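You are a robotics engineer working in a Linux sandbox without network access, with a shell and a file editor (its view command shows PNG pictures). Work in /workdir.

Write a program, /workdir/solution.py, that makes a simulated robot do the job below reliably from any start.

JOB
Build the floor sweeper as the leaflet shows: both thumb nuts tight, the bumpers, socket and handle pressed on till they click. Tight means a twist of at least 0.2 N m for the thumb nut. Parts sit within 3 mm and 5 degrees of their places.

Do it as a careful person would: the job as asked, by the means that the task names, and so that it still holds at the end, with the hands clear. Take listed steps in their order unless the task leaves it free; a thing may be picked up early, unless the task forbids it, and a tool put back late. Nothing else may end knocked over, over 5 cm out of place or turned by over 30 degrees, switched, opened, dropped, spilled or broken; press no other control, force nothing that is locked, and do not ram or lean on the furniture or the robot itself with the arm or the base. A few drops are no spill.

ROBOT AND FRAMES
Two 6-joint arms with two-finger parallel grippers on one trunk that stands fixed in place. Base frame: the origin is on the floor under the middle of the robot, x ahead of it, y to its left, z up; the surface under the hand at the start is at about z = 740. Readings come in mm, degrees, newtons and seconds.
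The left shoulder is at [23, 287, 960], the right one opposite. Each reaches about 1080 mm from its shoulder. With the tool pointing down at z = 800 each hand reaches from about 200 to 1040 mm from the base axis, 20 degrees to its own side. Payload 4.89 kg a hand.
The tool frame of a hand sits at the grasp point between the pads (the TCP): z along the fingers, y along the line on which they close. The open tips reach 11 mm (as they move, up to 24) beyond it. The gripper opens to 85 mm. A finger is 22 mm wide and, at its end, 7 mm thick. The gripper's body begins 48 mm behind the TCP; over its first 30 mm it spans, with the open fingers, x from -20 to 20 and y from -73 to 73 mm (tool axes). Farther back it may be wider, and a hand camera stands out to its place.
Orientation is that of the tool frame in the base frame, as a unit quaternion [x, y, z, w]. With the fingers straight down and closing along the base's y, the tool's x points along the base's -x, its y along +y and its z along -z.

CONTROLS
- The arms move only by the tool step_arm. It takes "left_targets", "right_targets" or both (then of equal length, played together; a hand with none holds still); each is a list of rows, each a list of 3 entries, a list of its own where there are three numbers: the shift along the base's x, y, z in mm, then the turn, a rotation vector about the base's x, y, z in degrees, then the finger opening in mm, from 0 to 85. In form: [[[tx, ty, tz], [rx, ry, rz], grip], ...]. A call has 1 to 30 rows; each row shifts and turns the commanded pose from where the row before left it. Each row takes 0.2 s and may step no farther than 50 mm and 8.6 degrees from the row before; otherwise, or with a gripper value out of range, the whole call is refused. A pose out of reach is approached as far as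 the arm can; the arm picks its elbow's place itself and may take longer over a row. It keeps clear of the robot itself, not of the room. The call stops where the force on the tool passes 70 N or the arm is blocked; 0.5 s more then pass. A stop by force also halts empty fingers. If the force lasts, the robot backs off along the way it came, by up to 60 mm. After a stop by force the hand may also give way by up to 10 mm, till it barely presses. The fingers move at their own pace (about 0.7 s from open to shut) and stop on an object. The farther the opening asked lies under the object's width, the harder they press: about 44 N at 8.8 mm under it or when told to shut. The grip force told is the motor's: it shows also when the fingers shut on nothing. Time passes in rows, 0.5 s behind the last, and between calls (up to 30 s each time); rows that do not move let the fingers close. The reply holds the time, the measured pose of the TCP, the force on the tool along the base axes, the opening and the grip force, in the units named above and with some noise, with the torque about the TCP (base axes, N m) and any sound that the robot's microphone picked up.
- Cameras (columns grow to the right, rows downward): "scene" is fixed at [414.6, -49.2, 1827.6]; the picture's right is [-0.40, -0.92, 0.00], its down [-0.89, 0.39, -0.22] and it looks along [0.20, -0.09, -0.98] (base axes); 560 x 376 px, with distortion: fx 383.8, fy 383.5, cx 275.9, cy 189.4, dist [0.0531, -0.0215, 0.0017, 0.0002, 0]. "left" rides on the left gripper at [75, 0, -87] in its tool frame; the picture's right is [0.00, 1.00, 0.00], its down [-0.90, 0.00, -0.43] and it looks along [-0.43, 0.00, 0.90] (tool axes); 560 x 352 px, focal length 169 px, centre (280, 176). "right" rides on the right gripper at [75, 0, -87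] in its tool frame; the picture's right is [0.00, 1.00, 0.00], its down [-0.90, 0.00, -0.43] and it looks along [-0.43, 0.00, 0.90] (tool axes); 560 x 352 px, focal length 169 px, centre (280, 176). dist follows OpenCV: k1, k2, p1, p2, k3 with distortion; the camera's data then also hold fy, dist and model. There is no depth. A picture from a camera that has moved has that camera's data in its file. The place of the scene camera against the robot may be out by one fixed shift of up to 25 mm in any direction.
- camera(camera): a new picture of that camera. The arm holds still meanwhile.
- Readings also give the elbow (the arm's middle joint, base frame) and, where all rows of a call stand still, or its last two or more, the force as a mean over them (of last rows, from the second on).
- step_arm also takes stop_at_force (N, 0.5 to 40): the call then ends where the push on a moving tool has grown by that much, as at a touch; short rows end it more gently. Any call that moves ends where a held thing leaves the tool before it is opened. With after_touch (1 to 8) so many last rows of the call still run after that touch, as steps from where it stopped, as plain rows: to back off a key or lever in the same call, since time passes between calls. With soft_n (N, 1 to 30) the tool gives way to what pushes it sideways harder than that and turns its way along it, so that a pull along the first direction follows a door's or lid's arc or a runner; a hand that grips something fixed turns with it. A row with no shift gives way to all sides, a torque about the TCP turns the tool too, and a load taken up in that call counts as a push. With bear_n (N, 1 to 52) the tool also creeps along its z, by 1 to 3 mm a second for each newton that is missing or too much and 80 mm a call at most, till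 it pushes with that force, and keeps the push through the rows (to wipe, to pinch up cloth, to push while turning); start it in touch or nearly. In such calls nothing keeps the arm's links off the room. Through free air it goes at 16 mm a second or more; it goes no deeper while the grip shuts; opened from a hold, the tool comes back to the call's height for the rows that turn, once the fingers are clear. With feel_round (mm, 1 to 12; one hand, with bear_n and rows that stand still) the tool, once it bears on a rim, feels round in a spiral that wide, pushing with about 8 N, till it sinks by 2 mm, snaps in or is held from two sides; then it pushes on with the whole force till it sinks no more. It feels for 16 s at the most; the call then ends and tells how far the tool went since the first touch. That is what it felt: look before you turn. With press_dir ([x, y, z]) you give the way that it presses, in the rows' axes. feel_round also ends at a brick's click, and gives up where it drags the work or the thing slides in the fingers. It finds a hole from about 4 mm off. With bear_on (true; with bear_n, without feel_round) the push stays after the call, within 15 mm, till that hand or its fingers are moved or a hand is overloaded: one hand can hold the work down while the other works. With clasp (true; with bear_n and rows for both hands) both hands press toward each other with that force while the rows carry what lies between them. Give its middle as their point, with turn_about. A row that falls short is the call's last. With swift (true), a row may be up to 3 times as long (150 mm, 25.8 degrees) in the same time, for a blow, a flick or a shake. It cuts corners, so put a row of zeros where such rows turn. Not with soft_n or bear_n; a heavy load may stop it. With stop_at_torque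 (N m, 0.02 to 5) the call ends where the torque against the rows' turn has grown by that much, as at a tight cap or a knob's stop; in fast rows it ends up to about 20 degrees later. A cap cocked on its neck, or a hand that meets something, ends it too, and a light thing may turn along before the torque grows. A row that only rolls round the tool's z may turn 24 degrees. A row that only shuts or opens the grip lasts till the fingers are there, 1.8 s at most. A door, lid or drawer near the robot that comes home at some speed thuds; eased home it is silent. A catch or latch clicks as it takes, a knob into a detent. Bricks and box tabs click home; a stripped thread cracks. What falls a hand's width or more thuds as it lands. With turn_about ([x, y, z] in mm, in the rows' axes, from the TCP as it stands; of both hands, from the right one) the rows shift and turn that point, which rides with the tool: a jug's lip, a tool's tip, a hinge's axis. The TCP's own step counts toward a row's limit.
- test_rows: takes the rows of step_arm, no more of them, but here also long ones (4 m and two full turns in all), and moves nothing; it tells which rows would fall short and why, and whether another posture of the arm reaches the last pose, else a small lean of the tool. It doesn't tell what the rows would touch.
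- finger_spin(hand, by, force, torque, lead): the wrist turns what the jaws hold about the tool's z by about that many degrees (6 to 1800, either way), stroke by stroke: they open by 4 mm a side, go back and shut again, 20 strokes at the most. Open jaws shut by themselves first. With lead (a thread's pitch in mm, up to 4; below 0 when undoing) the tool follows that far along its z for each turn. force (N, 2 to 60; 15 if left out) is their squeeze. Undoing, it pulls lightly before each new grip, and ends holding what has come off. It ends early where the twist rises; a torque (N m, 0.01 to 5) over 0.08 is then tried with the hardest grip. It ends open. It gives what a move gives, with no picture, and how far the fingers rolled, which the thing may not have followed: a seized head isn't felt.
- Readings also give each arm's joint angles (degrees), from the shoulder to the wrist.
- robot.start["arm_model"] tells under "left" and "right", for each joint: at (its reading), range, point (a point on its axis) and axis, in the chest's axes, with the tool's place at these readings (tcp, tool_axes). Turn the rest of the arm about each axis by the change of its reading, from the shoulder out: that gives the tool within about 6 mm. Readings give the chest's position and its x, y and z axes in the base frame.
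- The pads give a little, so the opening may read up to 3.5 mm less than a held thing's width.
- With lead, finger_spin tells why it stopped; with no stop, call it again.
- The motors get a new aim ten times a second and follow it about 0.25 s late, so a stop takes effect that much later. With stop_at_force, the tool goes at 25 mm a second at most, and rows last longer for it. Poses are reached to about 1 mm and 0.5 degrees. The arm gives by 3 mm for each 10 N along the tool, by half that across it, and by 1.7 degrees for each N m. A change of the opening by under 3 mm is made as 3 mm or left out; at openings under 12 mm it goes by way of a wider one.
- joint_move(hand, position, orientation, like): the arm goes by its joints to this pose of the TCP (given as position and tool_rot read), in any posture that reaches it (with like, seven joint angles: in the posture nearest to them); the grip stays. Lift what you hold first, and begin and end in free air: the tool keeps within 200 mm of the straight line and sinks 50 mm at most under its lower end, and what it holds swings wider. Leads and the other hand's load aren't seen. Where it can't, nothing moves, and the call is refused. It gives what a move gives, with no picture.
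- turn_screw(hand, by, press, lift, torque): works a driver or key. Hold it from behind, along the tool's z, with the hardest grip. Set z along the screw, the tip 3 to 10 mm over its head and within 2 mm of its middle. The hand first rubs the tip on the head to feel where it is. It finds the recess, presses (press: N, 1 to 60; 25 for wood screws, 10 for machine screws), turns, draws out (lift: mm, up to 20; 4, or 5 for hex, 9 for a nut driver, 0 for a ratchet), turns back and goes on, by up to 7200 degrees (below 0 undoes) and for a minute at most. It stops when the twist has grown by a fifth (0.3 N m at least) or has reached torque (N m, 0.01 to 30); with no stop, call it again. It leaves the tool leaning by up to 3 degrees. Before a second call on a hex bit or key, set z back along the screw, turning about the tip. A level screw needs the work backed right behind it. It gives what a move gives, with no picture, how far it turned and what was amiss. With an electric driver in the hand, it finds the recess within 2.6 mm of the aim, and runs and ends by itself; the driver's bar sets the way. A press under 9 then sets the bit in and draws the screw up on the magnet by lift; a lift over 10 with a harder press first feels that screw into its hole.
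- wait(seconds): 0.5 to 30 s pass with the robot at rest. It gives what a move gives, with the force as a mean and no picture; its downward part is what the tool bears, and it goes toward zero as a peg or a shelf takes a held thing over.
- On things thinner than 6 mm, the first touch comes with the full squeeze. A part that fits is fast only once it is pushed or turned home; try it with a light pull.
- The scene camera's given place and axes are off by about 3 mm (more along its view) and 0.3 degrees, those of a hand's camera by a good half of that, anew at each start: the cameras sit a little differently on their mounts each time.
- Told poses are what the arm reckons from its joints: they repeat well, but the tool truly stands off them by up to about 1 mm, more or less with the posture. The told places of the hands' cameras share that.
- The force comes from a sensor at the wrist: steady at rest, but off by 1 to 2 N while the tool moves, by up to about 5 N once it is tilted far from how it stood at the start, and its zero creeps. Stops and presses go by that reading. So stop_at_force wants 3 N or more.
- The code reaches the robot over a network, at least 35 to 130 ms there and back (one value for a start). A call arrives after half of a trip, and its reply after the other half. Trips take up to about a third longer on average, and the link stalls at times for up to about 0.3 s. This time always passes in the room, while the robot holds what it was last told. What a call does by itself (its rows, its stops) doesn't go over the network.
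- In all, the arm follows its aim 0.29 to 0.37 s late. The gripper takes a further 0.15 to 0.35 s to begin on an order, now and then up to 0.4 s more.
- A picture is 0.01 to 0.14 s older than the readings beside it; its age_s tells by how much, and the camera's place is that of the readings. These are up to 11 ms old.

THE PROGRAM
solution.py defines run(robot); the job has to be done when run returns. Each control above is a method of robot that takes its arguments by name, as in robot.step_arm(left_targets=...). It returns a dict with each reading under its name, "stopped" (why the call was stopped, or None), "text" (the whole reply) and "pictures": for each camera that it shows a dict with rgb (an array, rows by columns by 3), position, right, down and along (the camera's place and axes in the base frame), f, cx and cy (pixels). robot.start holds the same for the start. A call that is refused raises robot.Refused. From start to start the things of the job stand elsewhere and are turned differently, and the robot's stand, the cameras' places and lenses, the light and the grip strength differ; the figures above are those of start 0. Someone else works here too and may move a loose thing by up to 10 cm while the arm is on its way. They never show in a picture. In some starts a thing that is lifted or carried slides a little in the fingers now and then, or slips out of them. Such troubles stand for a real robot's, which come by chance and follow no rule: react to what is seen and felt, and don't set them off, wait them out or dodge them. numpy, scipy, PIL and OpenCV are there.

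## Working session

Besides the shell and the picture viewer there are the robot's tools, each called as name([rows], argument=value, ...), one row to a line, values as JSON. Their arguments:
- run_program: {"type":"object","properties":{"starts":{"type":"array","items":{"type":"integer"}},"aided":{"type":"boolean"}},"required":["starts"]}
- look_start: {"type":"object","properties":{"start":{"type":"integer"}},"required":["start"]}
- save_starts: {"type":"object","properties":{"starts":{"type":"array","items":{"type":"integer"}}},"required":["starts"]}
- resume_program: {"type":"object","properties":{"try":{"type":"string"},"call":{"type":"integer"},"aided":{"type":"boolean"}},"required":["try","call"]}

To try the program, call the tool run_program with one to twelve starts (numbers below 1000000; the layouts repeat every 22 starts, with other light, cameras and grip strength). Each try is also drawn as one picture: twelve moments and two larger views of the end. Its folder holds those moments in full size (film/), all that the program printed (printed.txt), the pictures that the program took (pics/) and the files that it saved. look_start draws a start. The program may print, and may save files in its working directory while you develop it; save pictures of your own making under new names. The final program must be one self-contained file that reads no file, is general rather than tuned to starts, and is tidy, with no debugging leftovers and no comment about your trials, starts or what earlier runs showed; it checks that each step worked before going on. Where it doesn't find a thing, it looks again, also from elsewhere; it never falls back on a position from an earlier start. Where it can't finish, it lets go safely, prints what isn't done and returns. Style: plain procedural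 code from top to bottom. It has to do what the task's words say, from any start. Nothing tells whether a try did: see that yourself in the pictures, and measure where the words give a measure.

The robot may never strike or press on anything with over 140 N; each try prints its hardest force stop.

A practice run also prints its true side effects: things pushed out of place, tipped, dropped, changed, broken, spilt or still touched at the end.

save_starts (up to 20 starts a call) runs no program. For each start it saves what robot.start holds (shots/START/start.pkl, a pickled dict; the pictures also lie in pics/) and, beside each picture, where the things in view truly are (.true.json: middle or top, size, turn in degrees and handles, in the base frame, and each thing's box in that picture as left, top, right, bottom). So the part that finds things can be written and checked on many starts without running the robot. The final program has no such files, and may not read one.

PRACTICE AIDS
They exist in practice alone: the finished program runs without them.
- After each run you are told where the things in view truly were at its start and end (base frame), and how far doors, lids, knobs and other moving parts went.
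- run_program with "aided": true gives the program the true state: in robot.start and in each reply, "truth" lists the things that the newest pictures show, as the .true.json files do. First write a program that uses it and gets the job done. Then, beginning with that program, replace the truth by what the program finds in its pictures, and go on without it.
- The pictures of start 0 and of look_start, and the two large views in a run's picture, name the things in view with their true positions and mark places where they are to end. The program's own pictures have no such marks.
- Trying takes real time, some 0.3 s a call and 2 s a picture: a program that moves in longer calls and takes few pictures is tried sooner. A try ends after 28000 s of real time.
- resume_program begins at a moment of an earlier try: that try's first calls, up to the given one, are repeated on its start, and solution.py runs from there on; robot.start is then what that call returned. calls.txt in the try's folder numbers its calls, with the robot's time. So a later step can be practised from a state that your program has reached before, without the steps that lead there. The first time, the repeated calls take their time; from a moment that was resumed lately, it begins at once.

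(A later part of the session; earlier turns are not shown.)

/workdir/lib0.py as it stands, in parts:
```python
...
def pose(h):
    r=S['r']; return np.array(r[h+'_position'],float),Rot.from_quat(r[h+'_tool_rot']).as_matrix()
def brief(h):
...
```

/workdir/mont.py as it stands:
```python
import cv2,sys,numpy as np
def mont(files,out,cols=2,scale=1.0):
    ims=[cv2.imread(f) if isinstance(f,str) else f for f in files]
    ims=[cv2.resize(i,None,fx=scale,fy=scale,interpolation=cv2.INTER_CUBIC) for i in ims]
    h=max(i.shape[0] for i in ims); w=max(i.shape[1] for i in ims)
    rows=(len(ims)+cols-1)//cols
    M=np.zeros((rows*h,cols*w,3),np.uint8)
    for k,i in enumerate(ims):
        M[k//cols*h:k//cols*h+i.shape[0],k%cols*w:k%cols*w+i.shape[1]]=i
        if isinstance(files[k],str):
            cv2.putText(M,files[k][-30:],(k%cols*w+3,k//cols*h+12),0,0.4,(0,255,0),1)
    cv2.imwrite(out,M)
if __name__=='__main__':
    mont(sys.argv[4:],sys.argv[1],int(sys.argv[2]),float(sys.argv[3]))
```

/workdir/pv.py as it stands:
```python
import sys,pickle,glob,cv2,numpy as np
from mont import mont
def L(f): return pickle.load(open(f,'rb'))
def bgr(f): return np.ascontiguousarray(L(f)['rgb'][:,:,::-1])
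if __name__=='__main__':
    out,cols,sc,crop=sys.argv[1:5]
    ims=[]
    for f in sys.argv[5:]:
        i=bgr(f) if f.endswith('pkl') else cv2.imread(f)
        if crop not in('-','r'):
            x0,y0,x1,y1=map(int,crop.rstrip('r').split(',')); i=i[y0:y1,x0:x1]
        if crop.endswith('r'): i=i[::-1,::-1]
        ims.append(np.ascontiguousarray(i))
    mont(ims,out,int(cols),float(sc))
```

View /workdir/v/a.png

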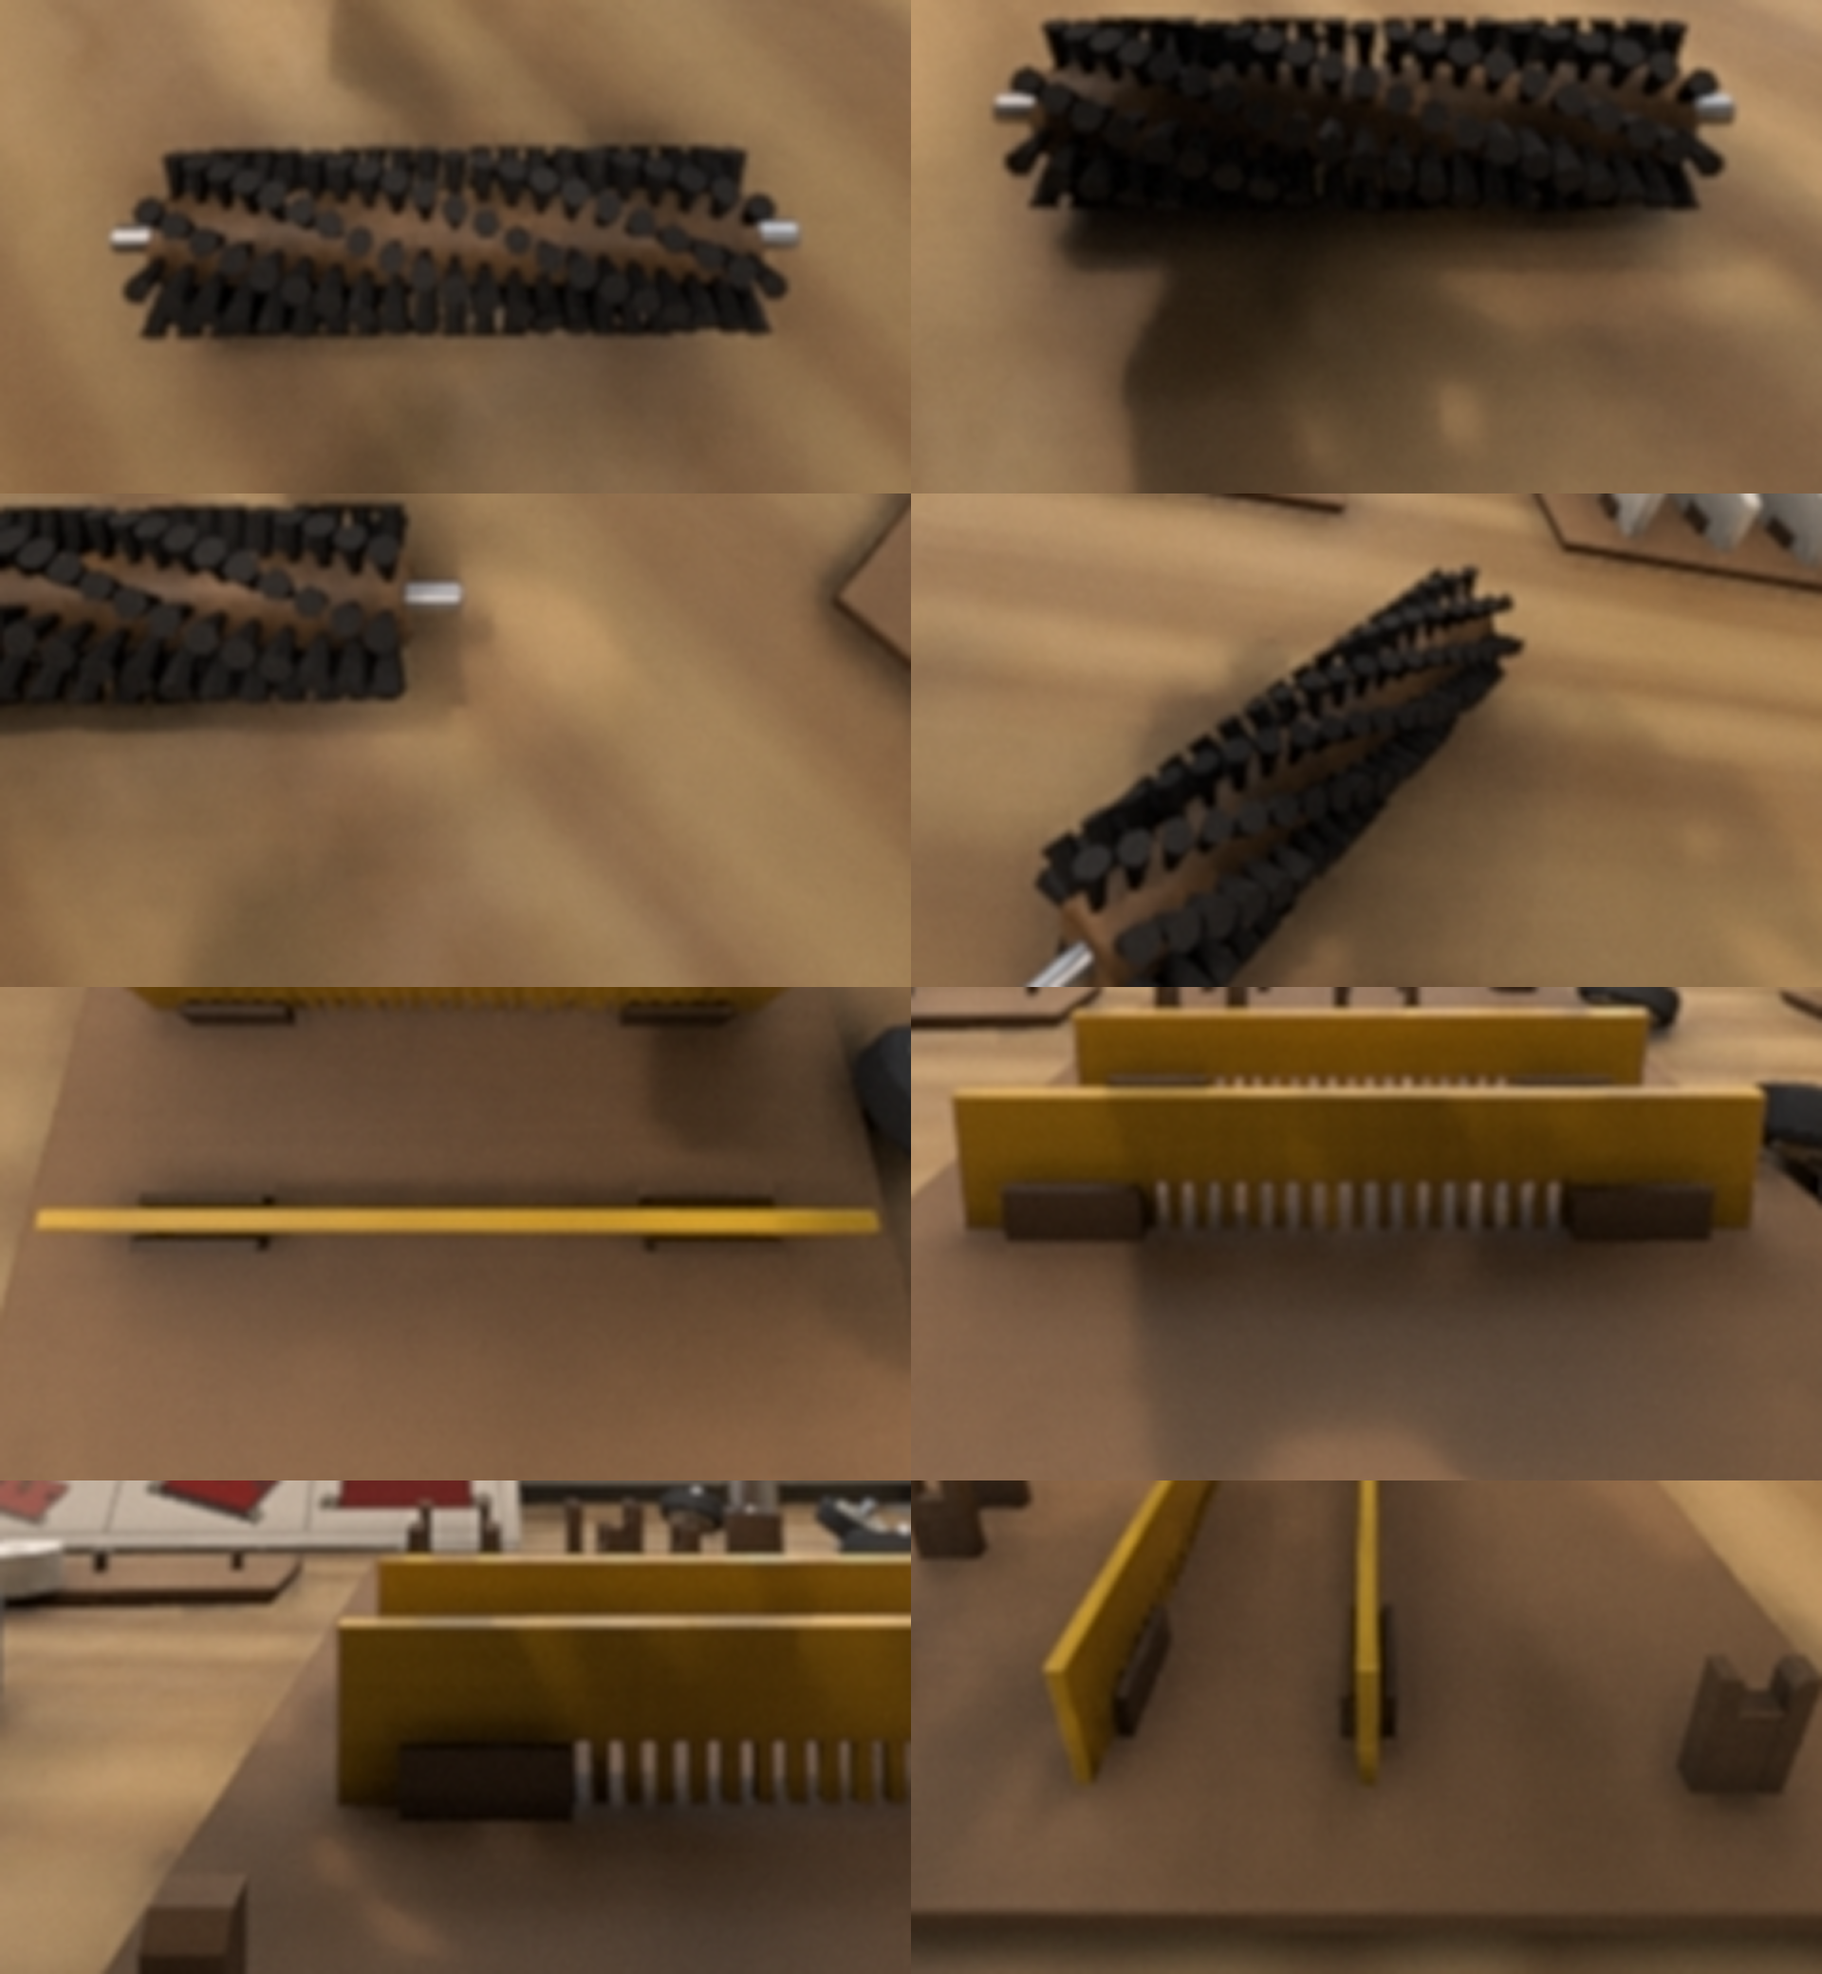

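View /workdir/v/b.png

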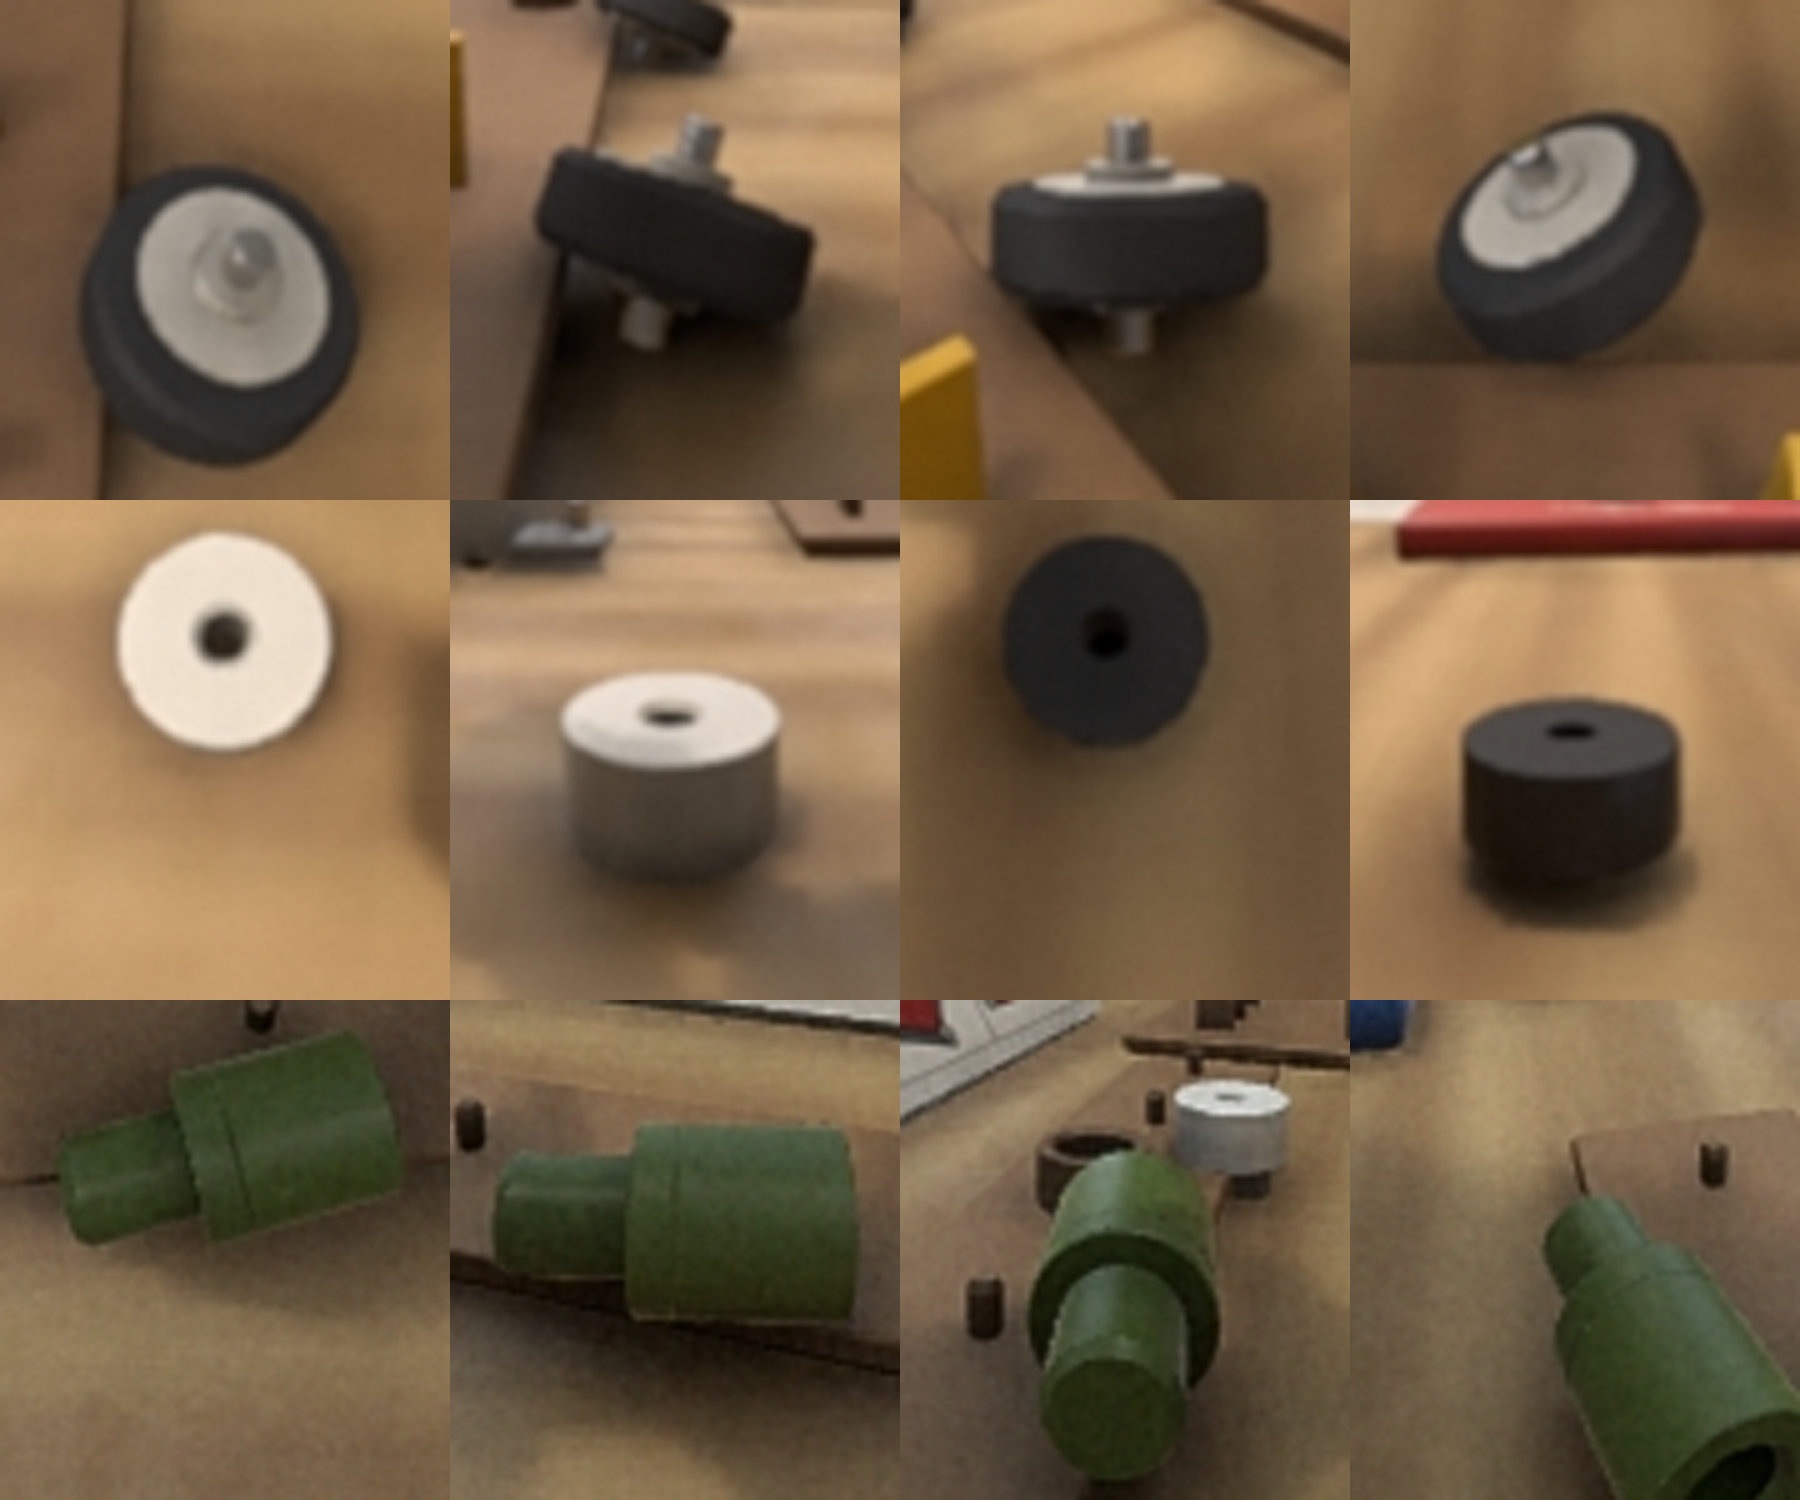

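```bash
cd /workdir; R=runs/004_start0; python3 pv.py v/a.png 3 2.3 150,0,410,180r $R/*pan.pkl $R/*cover.pkl; python3 pv.py v/b.png 5 3 220,0,340,220r $R/*handle.pkl;  python3 pv.py v/c.png 3 2.2 150,120,410,300 $R/*gap.pkl
```

```text
(no output)
```

View /workdir/v/a.png

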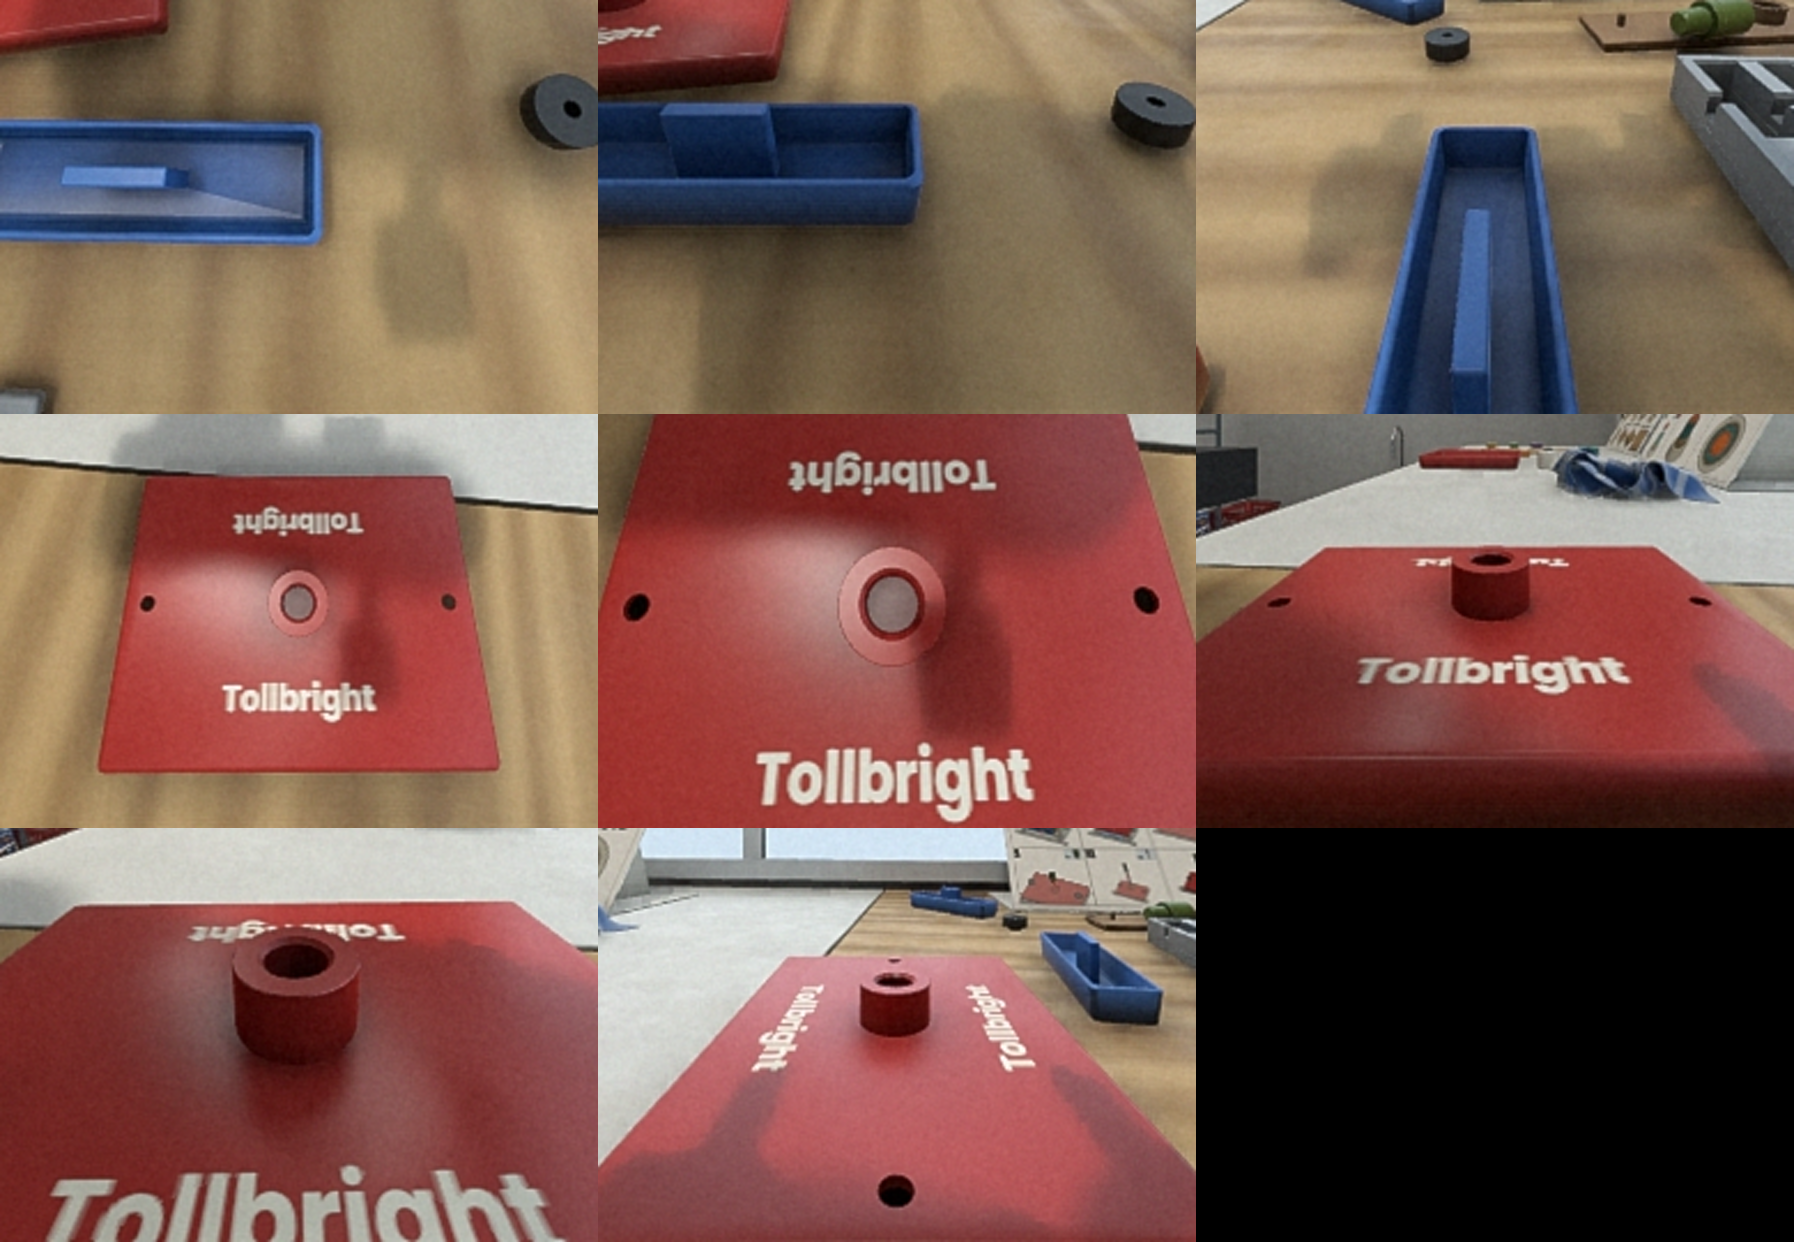

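View /workdir/v/b.png

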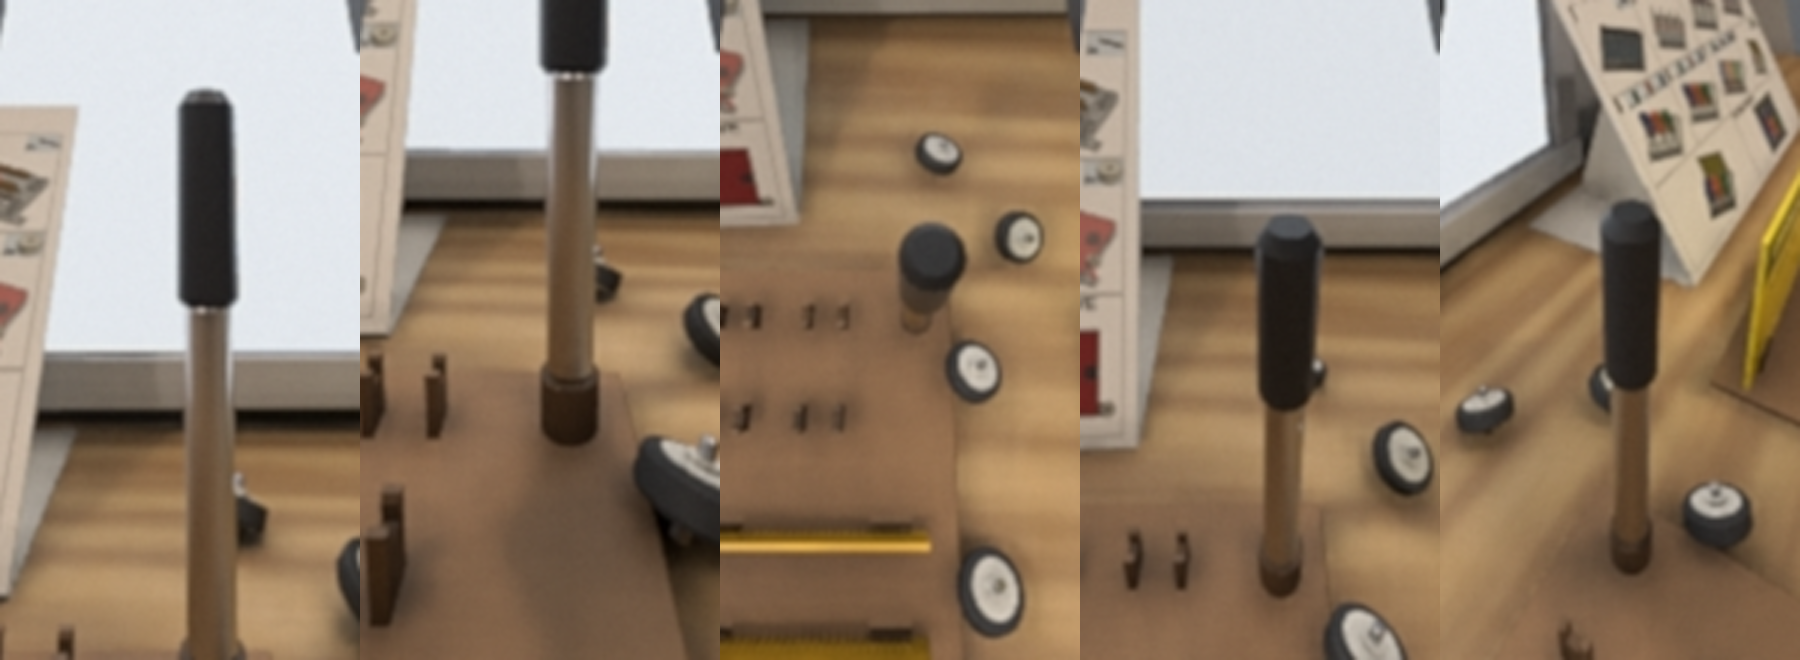

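View /workdir/v/c.png

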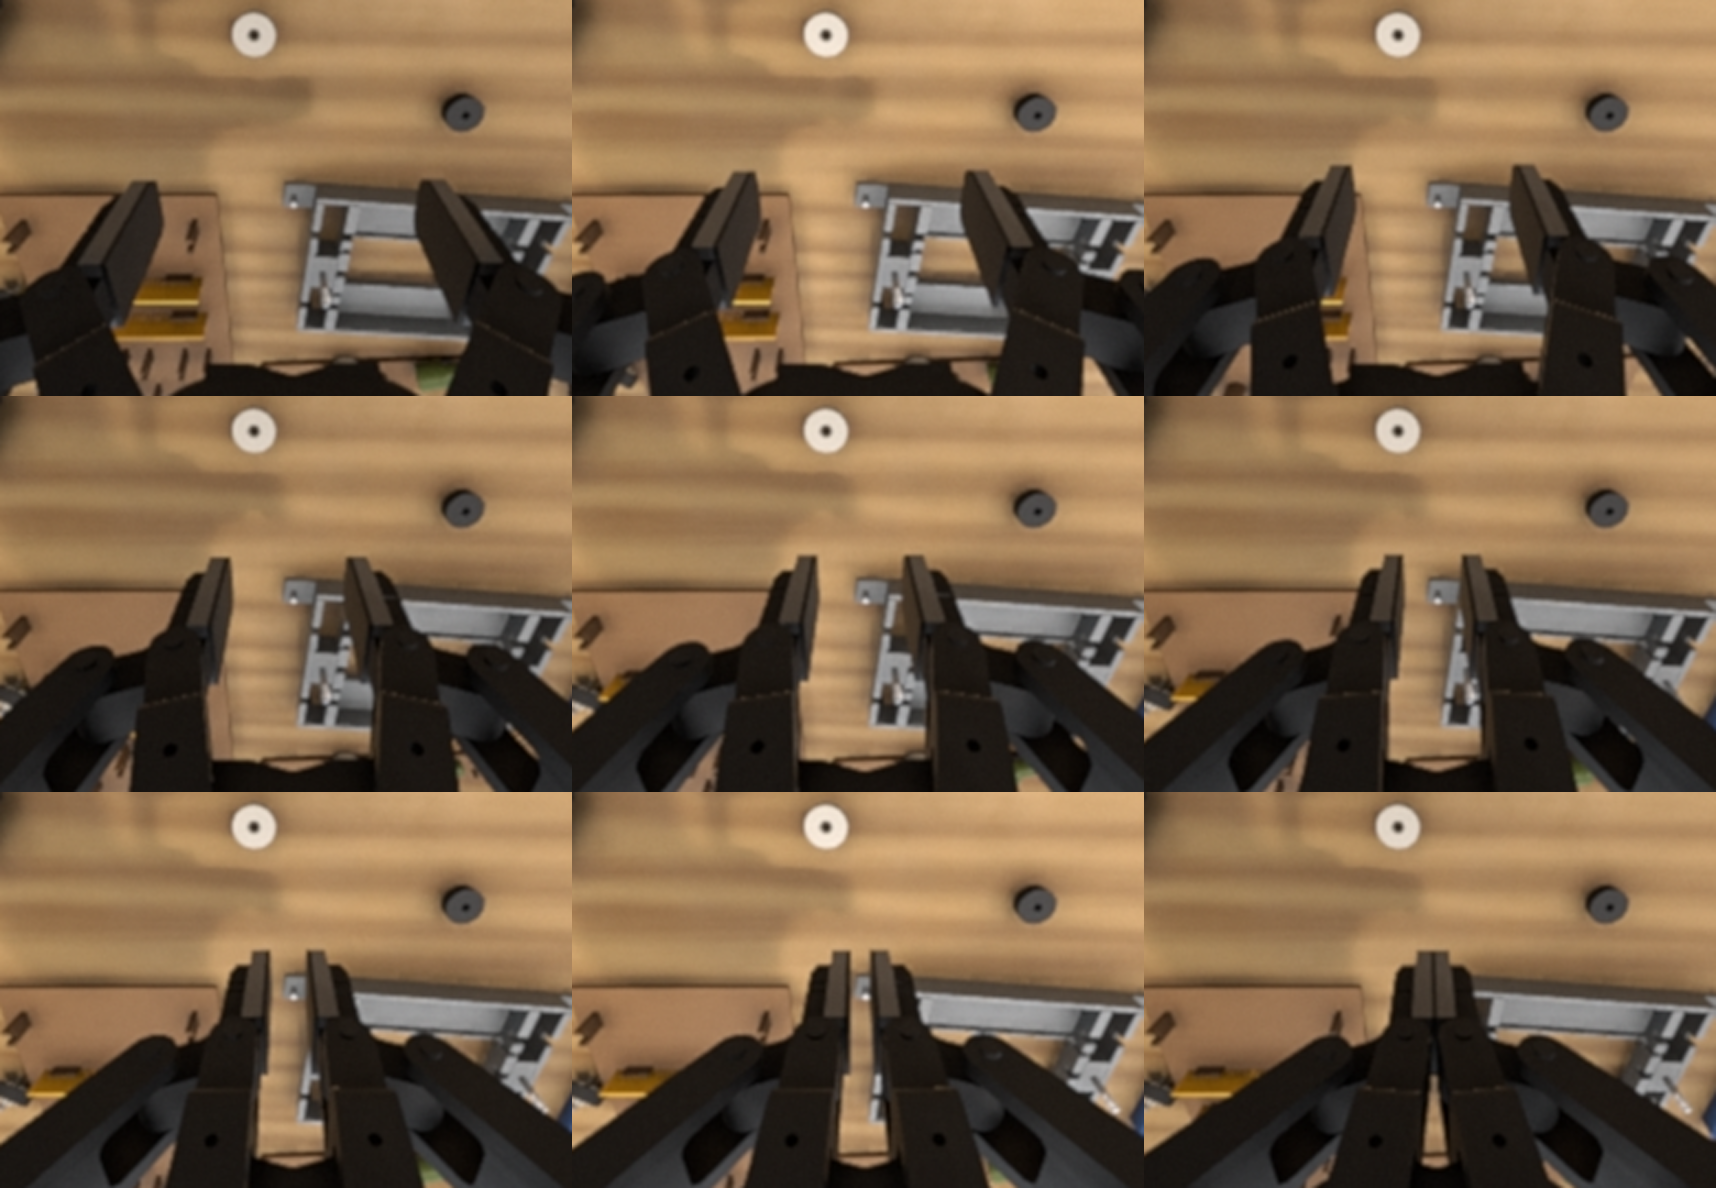

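```bash
cd /workdir
cat > geo0.py <<'E'
from pv import *
def K(d): return np.array([d['right'],d['down'],d['along']])
def ray(d,u,v):
    r=K(d).T@np.array([(u-d['cx'])/d['f'],(v-d['cy'])/d['f'],1]); return r/np.linalg.norm(r)
def tri(obs):
    A=np.zeros((3,3));b=np.zeros(3)
    for d,u,v in obs:
        r=ray(d,u,v);M=np.eye(3)-np.outer(r,r);A+=M;b+=M@d['position']
    return np.linalg.solve(A,b)
def rect(d,o,ex,ey,x0,x1,y0,y1,s=10,grid=10):
    X,Y=np.meshgrid(x0+(np.arange(int((x1-x0)*s))+.5)/s,y1-(np.arange(int((y1-y0)*s))+.5)/s)
    P=np.array(o)+X[...,None]*np.array(ex)+Y[...,None]*np.array(ey)
    c=(P-d['position'])@K(d).T
    im=cv2.remap(np.ascontiguousarray(d['rgb'][:,:,::-1]),(c[...,0]/c[...,2]*d['f']+d['cx']-.5).astype('f'),(c[...,1]/c[...,2]*d['f']+d['cy']-.5).astype('f'),cv2.INTER_CUBIC)
    for x in range(int(np.ceil(x0/grid))*grid,int(x1),grid):
        cv2.putText(im,str(x),(int((x-x0)*s)-8,12),0,.4,(0,255,0))
        for y in range(int(np.ceil(y0/grid))*grid,int(y1),grid):
            cv2.drawMarker(im,(int((x-x0)*s),int((y1-y)*s)),(0,255,0),0,5)
            cv2.putText(im,str(y),(0,int((y1-y)*s)+4),0,.4,(0,255,0))
    return im
E
python3 - <<'E'
from geo0 import *
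D={i:L(glob.glob('runs/003_start0/%03d*.pkl'%i)[0]) for i in range(13,26)}
o=lambda i,x,y:(D[i],200+(x%640)/4,(y%920)/4)
a=tri([o(15,251,822),o(16,885,678),o(17,1512,484)]);b=tri([o(18,347,1791),o(19,989,1657),o(20,1631,1486)])
print(a,b,np.linalg.norm(a-b))
s1=tri([o(15,318,600),o(16,965,341),(D[14],110+214/5,415/5)]);s2=tri([o(19,960,1356),o(20,1604,1027),(D[14],110+1470/5,543/5)]);print(s1,s2,np.linalg.norm(s1-s2),(s1+s2)/2,np.degrees(np.arctan2(*(s1-s2)[1::-1])))
print('block',tri([o(15,281,632),o(16,921,437),o(17,1551,171)]))
print('pin',tri([o(18,492,1263),o(19,1154,988)]),'ear',tri([o(18,504,1319),o(19,1167,1083)]))
c=(s1+s2)/2; ex=(s1-s2);ex[2]=0;ex/=np.linalg.norm(ex);ey=np.cross([0,0,1],ex)
c[2]=768
mont([rect(D[i],c,ex,ey,55,130,-80,80,8) for i in (15,16,17)],'v/a.png',3)
E
```

```text
[ 693.68550392 -188.13098155  763.31253466] [711.10425807   9.03004554 763.35265057] 197.92899031641025
[ 620.26419362 -168.66644088  793.33325947] [635.60417229   2.02554884 793.84990584] 171.38067926109645 [627.93418295 -83.32044602 793.59158266] -95.13533909214554
block [ 637.22534285 -177.81620774  763.36924648]
pin [574.88503701  37.75934926 759.10161738] ear [585.93503745  44.78248067 746.54057567]
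```

View /workdir/v/a.png

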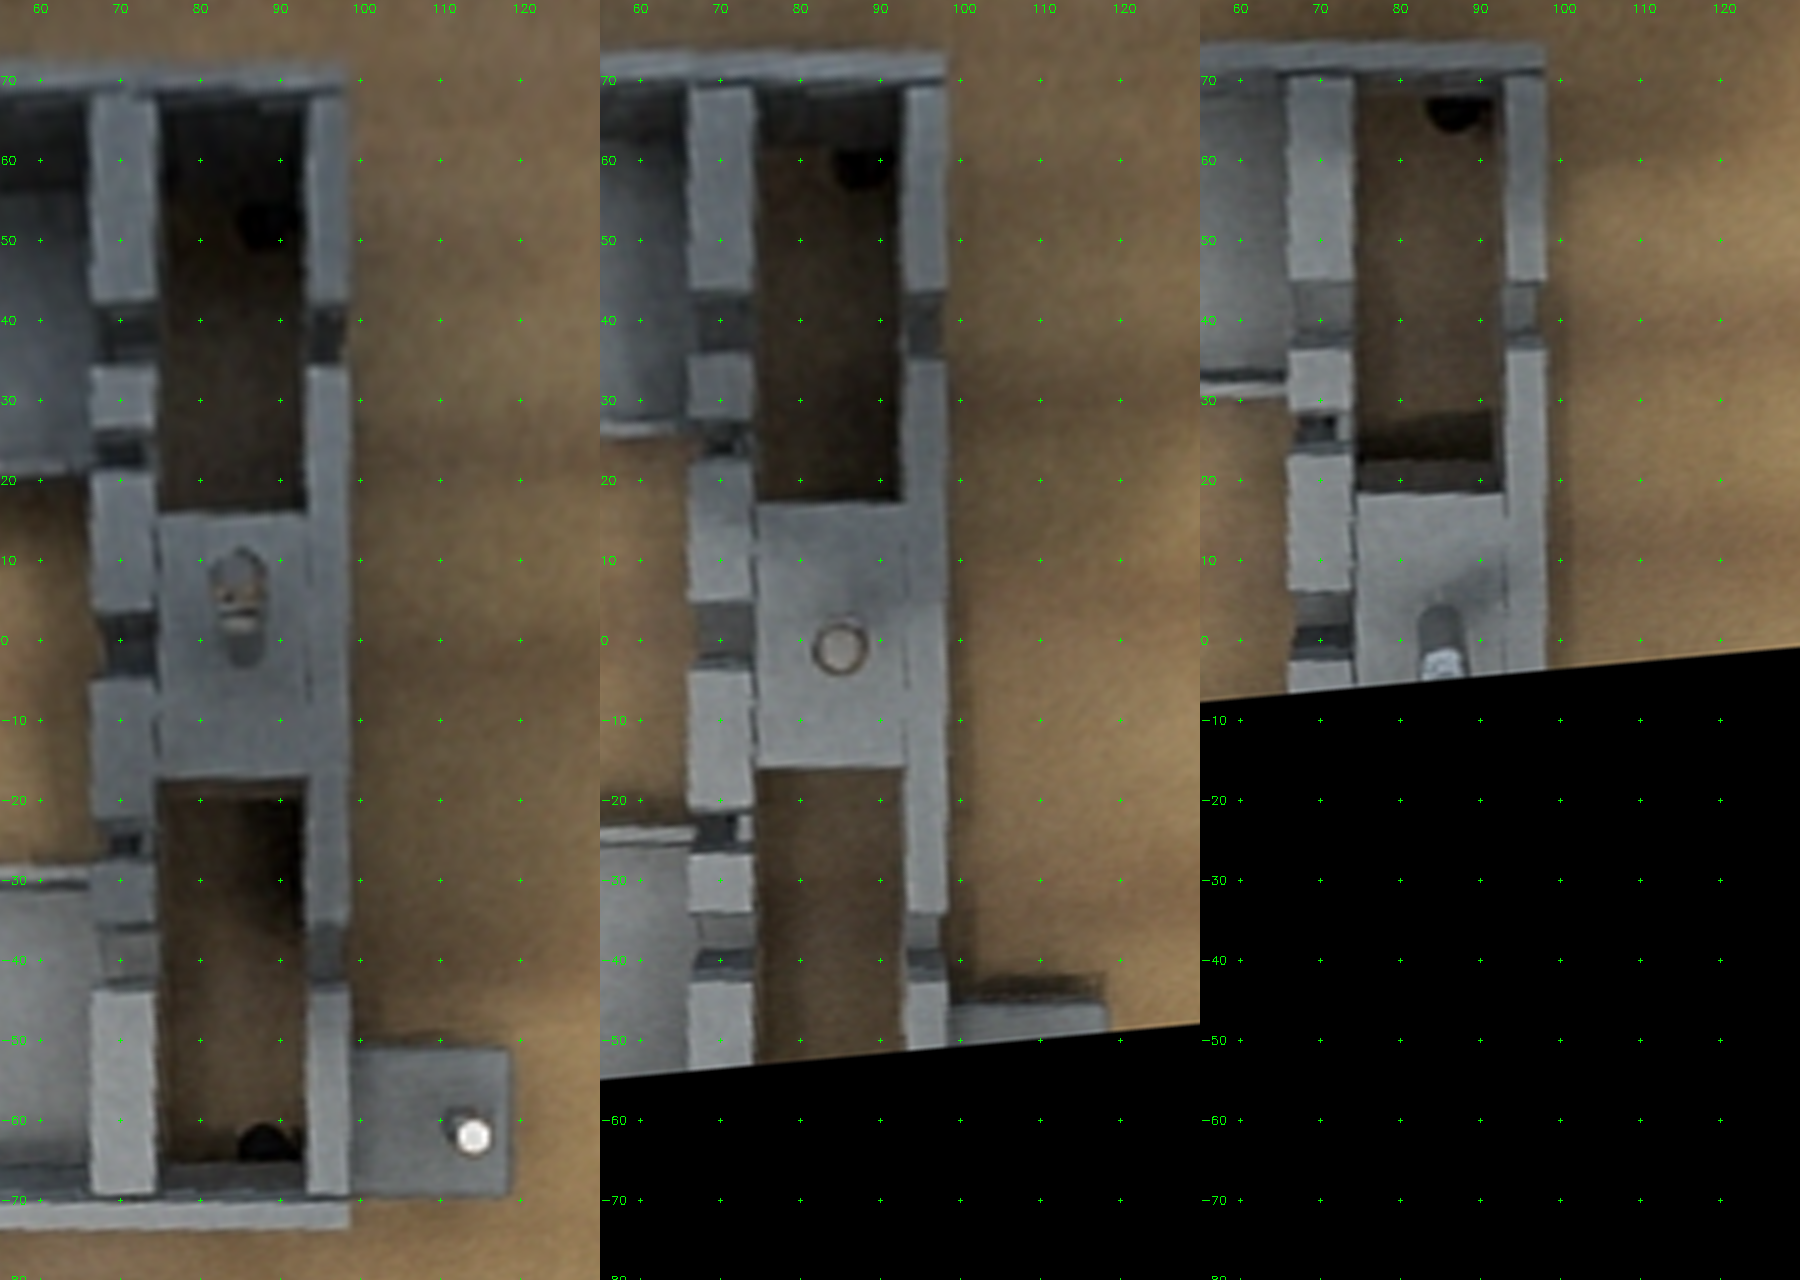

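```bash
cd /workdir; python3 - <<'E'
from geo0 import *
import json
np.set_printoptions(precision=2,suppress=True,linewidth=200)
def proj(d,P):
    c=(np.array(P)-d['position'])@K(d).T; return c[0]/c[2]*d['f']+d['cx']-.5,c[1]/c[2]*d['f']+d['cy']-.5
def wood(rgb):
    h=cv2.cvtColor(cv2.GaussianBlur(rgb[:190],(0,0),1.5),cv2.COLOR_RGB2HSV); m=(h[...,0]>8)&(h[...,0]<28)&(h[...,1]>50)&(h[...,1]<175)&(h[...,2]>70)
    return np.median(rgb[:190][m],0),m.mean()
ims=[]
for s in range(22):
    d=L(f'shots/{s}/start.pkl')['pictures']
    out=''
    for c in('left','right'):
        p=d[c]; w,fr=wood(p['rgb']); g=p['rgb'].astype('f'); n=np.median(np.abs(g-cv2.GaussianBlur(g,(0,0),1.5))[:190])*1.48
        out+='%s r/g %.2f b/g %.2f n%.1f | '%(w,w[0]/w[1],w[2]/w[1],n)
        if s in(1,3,5,6,7,9,11,13,14,16): ims.append(np.ascontiguousarray(p['rgb'][:240,60:500,::-1]))
    print(s,out)
mont(ims,'v/a.png',4)
for f in sorted(glob.glob('runs/004_start0/*.pkl'))[::3]:
    w,fr=wood(L(f)['rgb']); print(f[-14:],w,'%.2f %.2f fr %.2f'%(w[0]/w[1],w[2]/w[1],fr))
E
```

```text
0 [125. 101.  70.] r/g 1.24 b/g 0.69 n2.4 | [174. 136.  92.] r/g 1.28 b/g 0.68 n1.4 | 
1 [142. 115.  80.] r/g 1.23 b/g 0.70 n2.8 | [160. 130.  95.] r/g 1.23 b/g 0.73 n1.9 | 
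2 [152. 130.  94.] r/g 1.17 b/g 0.72 n2.2 | [147. 128.  94.] r/g 1.15 b/g 0.73 n1.9 | 
3 [112.  92.  65.] r/g 1.22 b/g 0.71 n1.9 | [121.  99.  71.] r/g 1.22 b/g 0.72 n1.4 | 
4 [119. 104.  78.] r/g 1.14 b/g 0.75 n2.6 | [146. 117.  84.] r/g 1.25 b/g 0.72 n2.8 | 
5 [198. 162. 116.] r/g 1.22 b/g 0.72 n2.0 | [139. 123.  91.] r/g 1.13 b/g 0.74 n2.1 | 
6 [138. 116.  82.] r/g 1.19 b/g 0.71 n2.1 | [143. 128.  94.] r/g 1.12 b/g 0.73 n2.6 | 
7 [118. 102.  74.] r/g 1.16 b/g 0.73 n2.3 | [137. 116.  82.] r/g 1.18 b/g 0.71 n1.8 | 
8 [167. 141. 104.] r/g 1.18 b/g 0.74 n1.3 | [187. 159. 116.] r/g 1.18 b/g 0.73 n2.2 | 
9 [149. 123.  88.] r/g 1.21 b/g 0.72 n2.0 | [170. 145. 105.] r/g 1.17 b/g 0.72 n2.0 | 
10 [136. 115.  82.] r/g 1.18 b/g 0.71 n2.7 | [170. 141. 100.] r/g 1.21 b/g 0.71 n1.5 | 
11 [107.  90.  64.] r/g 1.19 b/g 0.71 n2.5 | [134. 115.  86.] r/g 1.17 b/g 0.75 n1.9 | 
12 [144. 119.  85.] r/g 1.21 b/g 0.71 n1.7 | [151. 125.  88.] r/g 1.21 b/g 0.70 n1.4 | 
13 [128. 107.  78.] r/g 1.20 b/g 0.73 n1.2 | [136. 114.  84.] r/g 1.19 b/g 0.74 n1.7 | 
14 [134. 114.  86.] r/g 1.18 b/g 0.75 n2.1 | [149. 124.  95.] r/g 1.20 b/g 0.77 n2.7 | 
15 [142. 113.  78.] r/g 1.26 b/g 0.69 n1.2 | [152. 125.  91.] r/g 1.22 b/g 0.73 n3.1 | 
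16 [119. 105.  77.] r/g 1.13 b/g 0.73 n2.6 | [132. 112.  82.] r/g 1.18 b/g 0.73 n1.9 | 
17 [139. 119.  89.] r/g 1.17 b/g 0.75 n2.6 | [165. 145. 111.] r/g 1.14 b/g 0.77 n1.5 | 
18 [125. 108.  80.] r/g 1.16 b/g 0.74 n1.4 | [124. 106.  82.] r/g 1.17 b/g 0.77 n1.5 | 
19 [126. 105.  75.] r/g 1.20 b/g 0.71 n2.1 | [166. 137.  96.] r/g 1.21 b/g 0.70 n1.6 | 
20 [148. 126.  95.] r/g 1.17 b/g 0.75 n1.4 | [180. 150. 112.] r/g 1.20 b/g 0.75 n1.7 | 
21 [112.  90.  62.] r/g 1.24 b/g 0.69 n2.4 | [148. 122.  87.] r/g 1.21 b/g 0.71 n2.0 | 
000_roller.pkl [146. 113.  76.] 1.29 0.67 fr 0.87
003_roller.pkl [153. 118.  81.] 1.30 0.69 fr 0.84
/006_wheel.pkl [147. 111.  76.] 1.32 0.68 fr 0.64
0/009_comb.pkl [134. 102.  75.] 1.31 0.74 fr 0.62
012_handle.pkl [148. 119.  88.] 1.24 0.74 fr 0.23
015_handle.pkl [145. 114.  82.] 1.27 0.72 fr 0.43
018_bumper.pkl [147. 120.  89.] 1.23 0.74 fr 0.83
t0/021_gap.pkl [168. 130.  89.] 1.29 0.68 fr 0.93
t0/024_gap.pkl [171. 133.  91.] 1.29 0.68 fr 0.94
t0/027_gap.pkl [183. 142.  97.] 1.29 0.68 fr 0.94
030_socket.pkl [126. 103.  75.] 1.22 0.73 fr 0.77
033_socket.pkl [111.  93.  69.] 1.19 0.74 fr 0.42
t0/036_pan.pkl [165. 140. 105.] 1.18 0.75 fr 0.54
/039_cover.pkl [154. 130. 101.] 1.18 0.78 fr 0.23
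```

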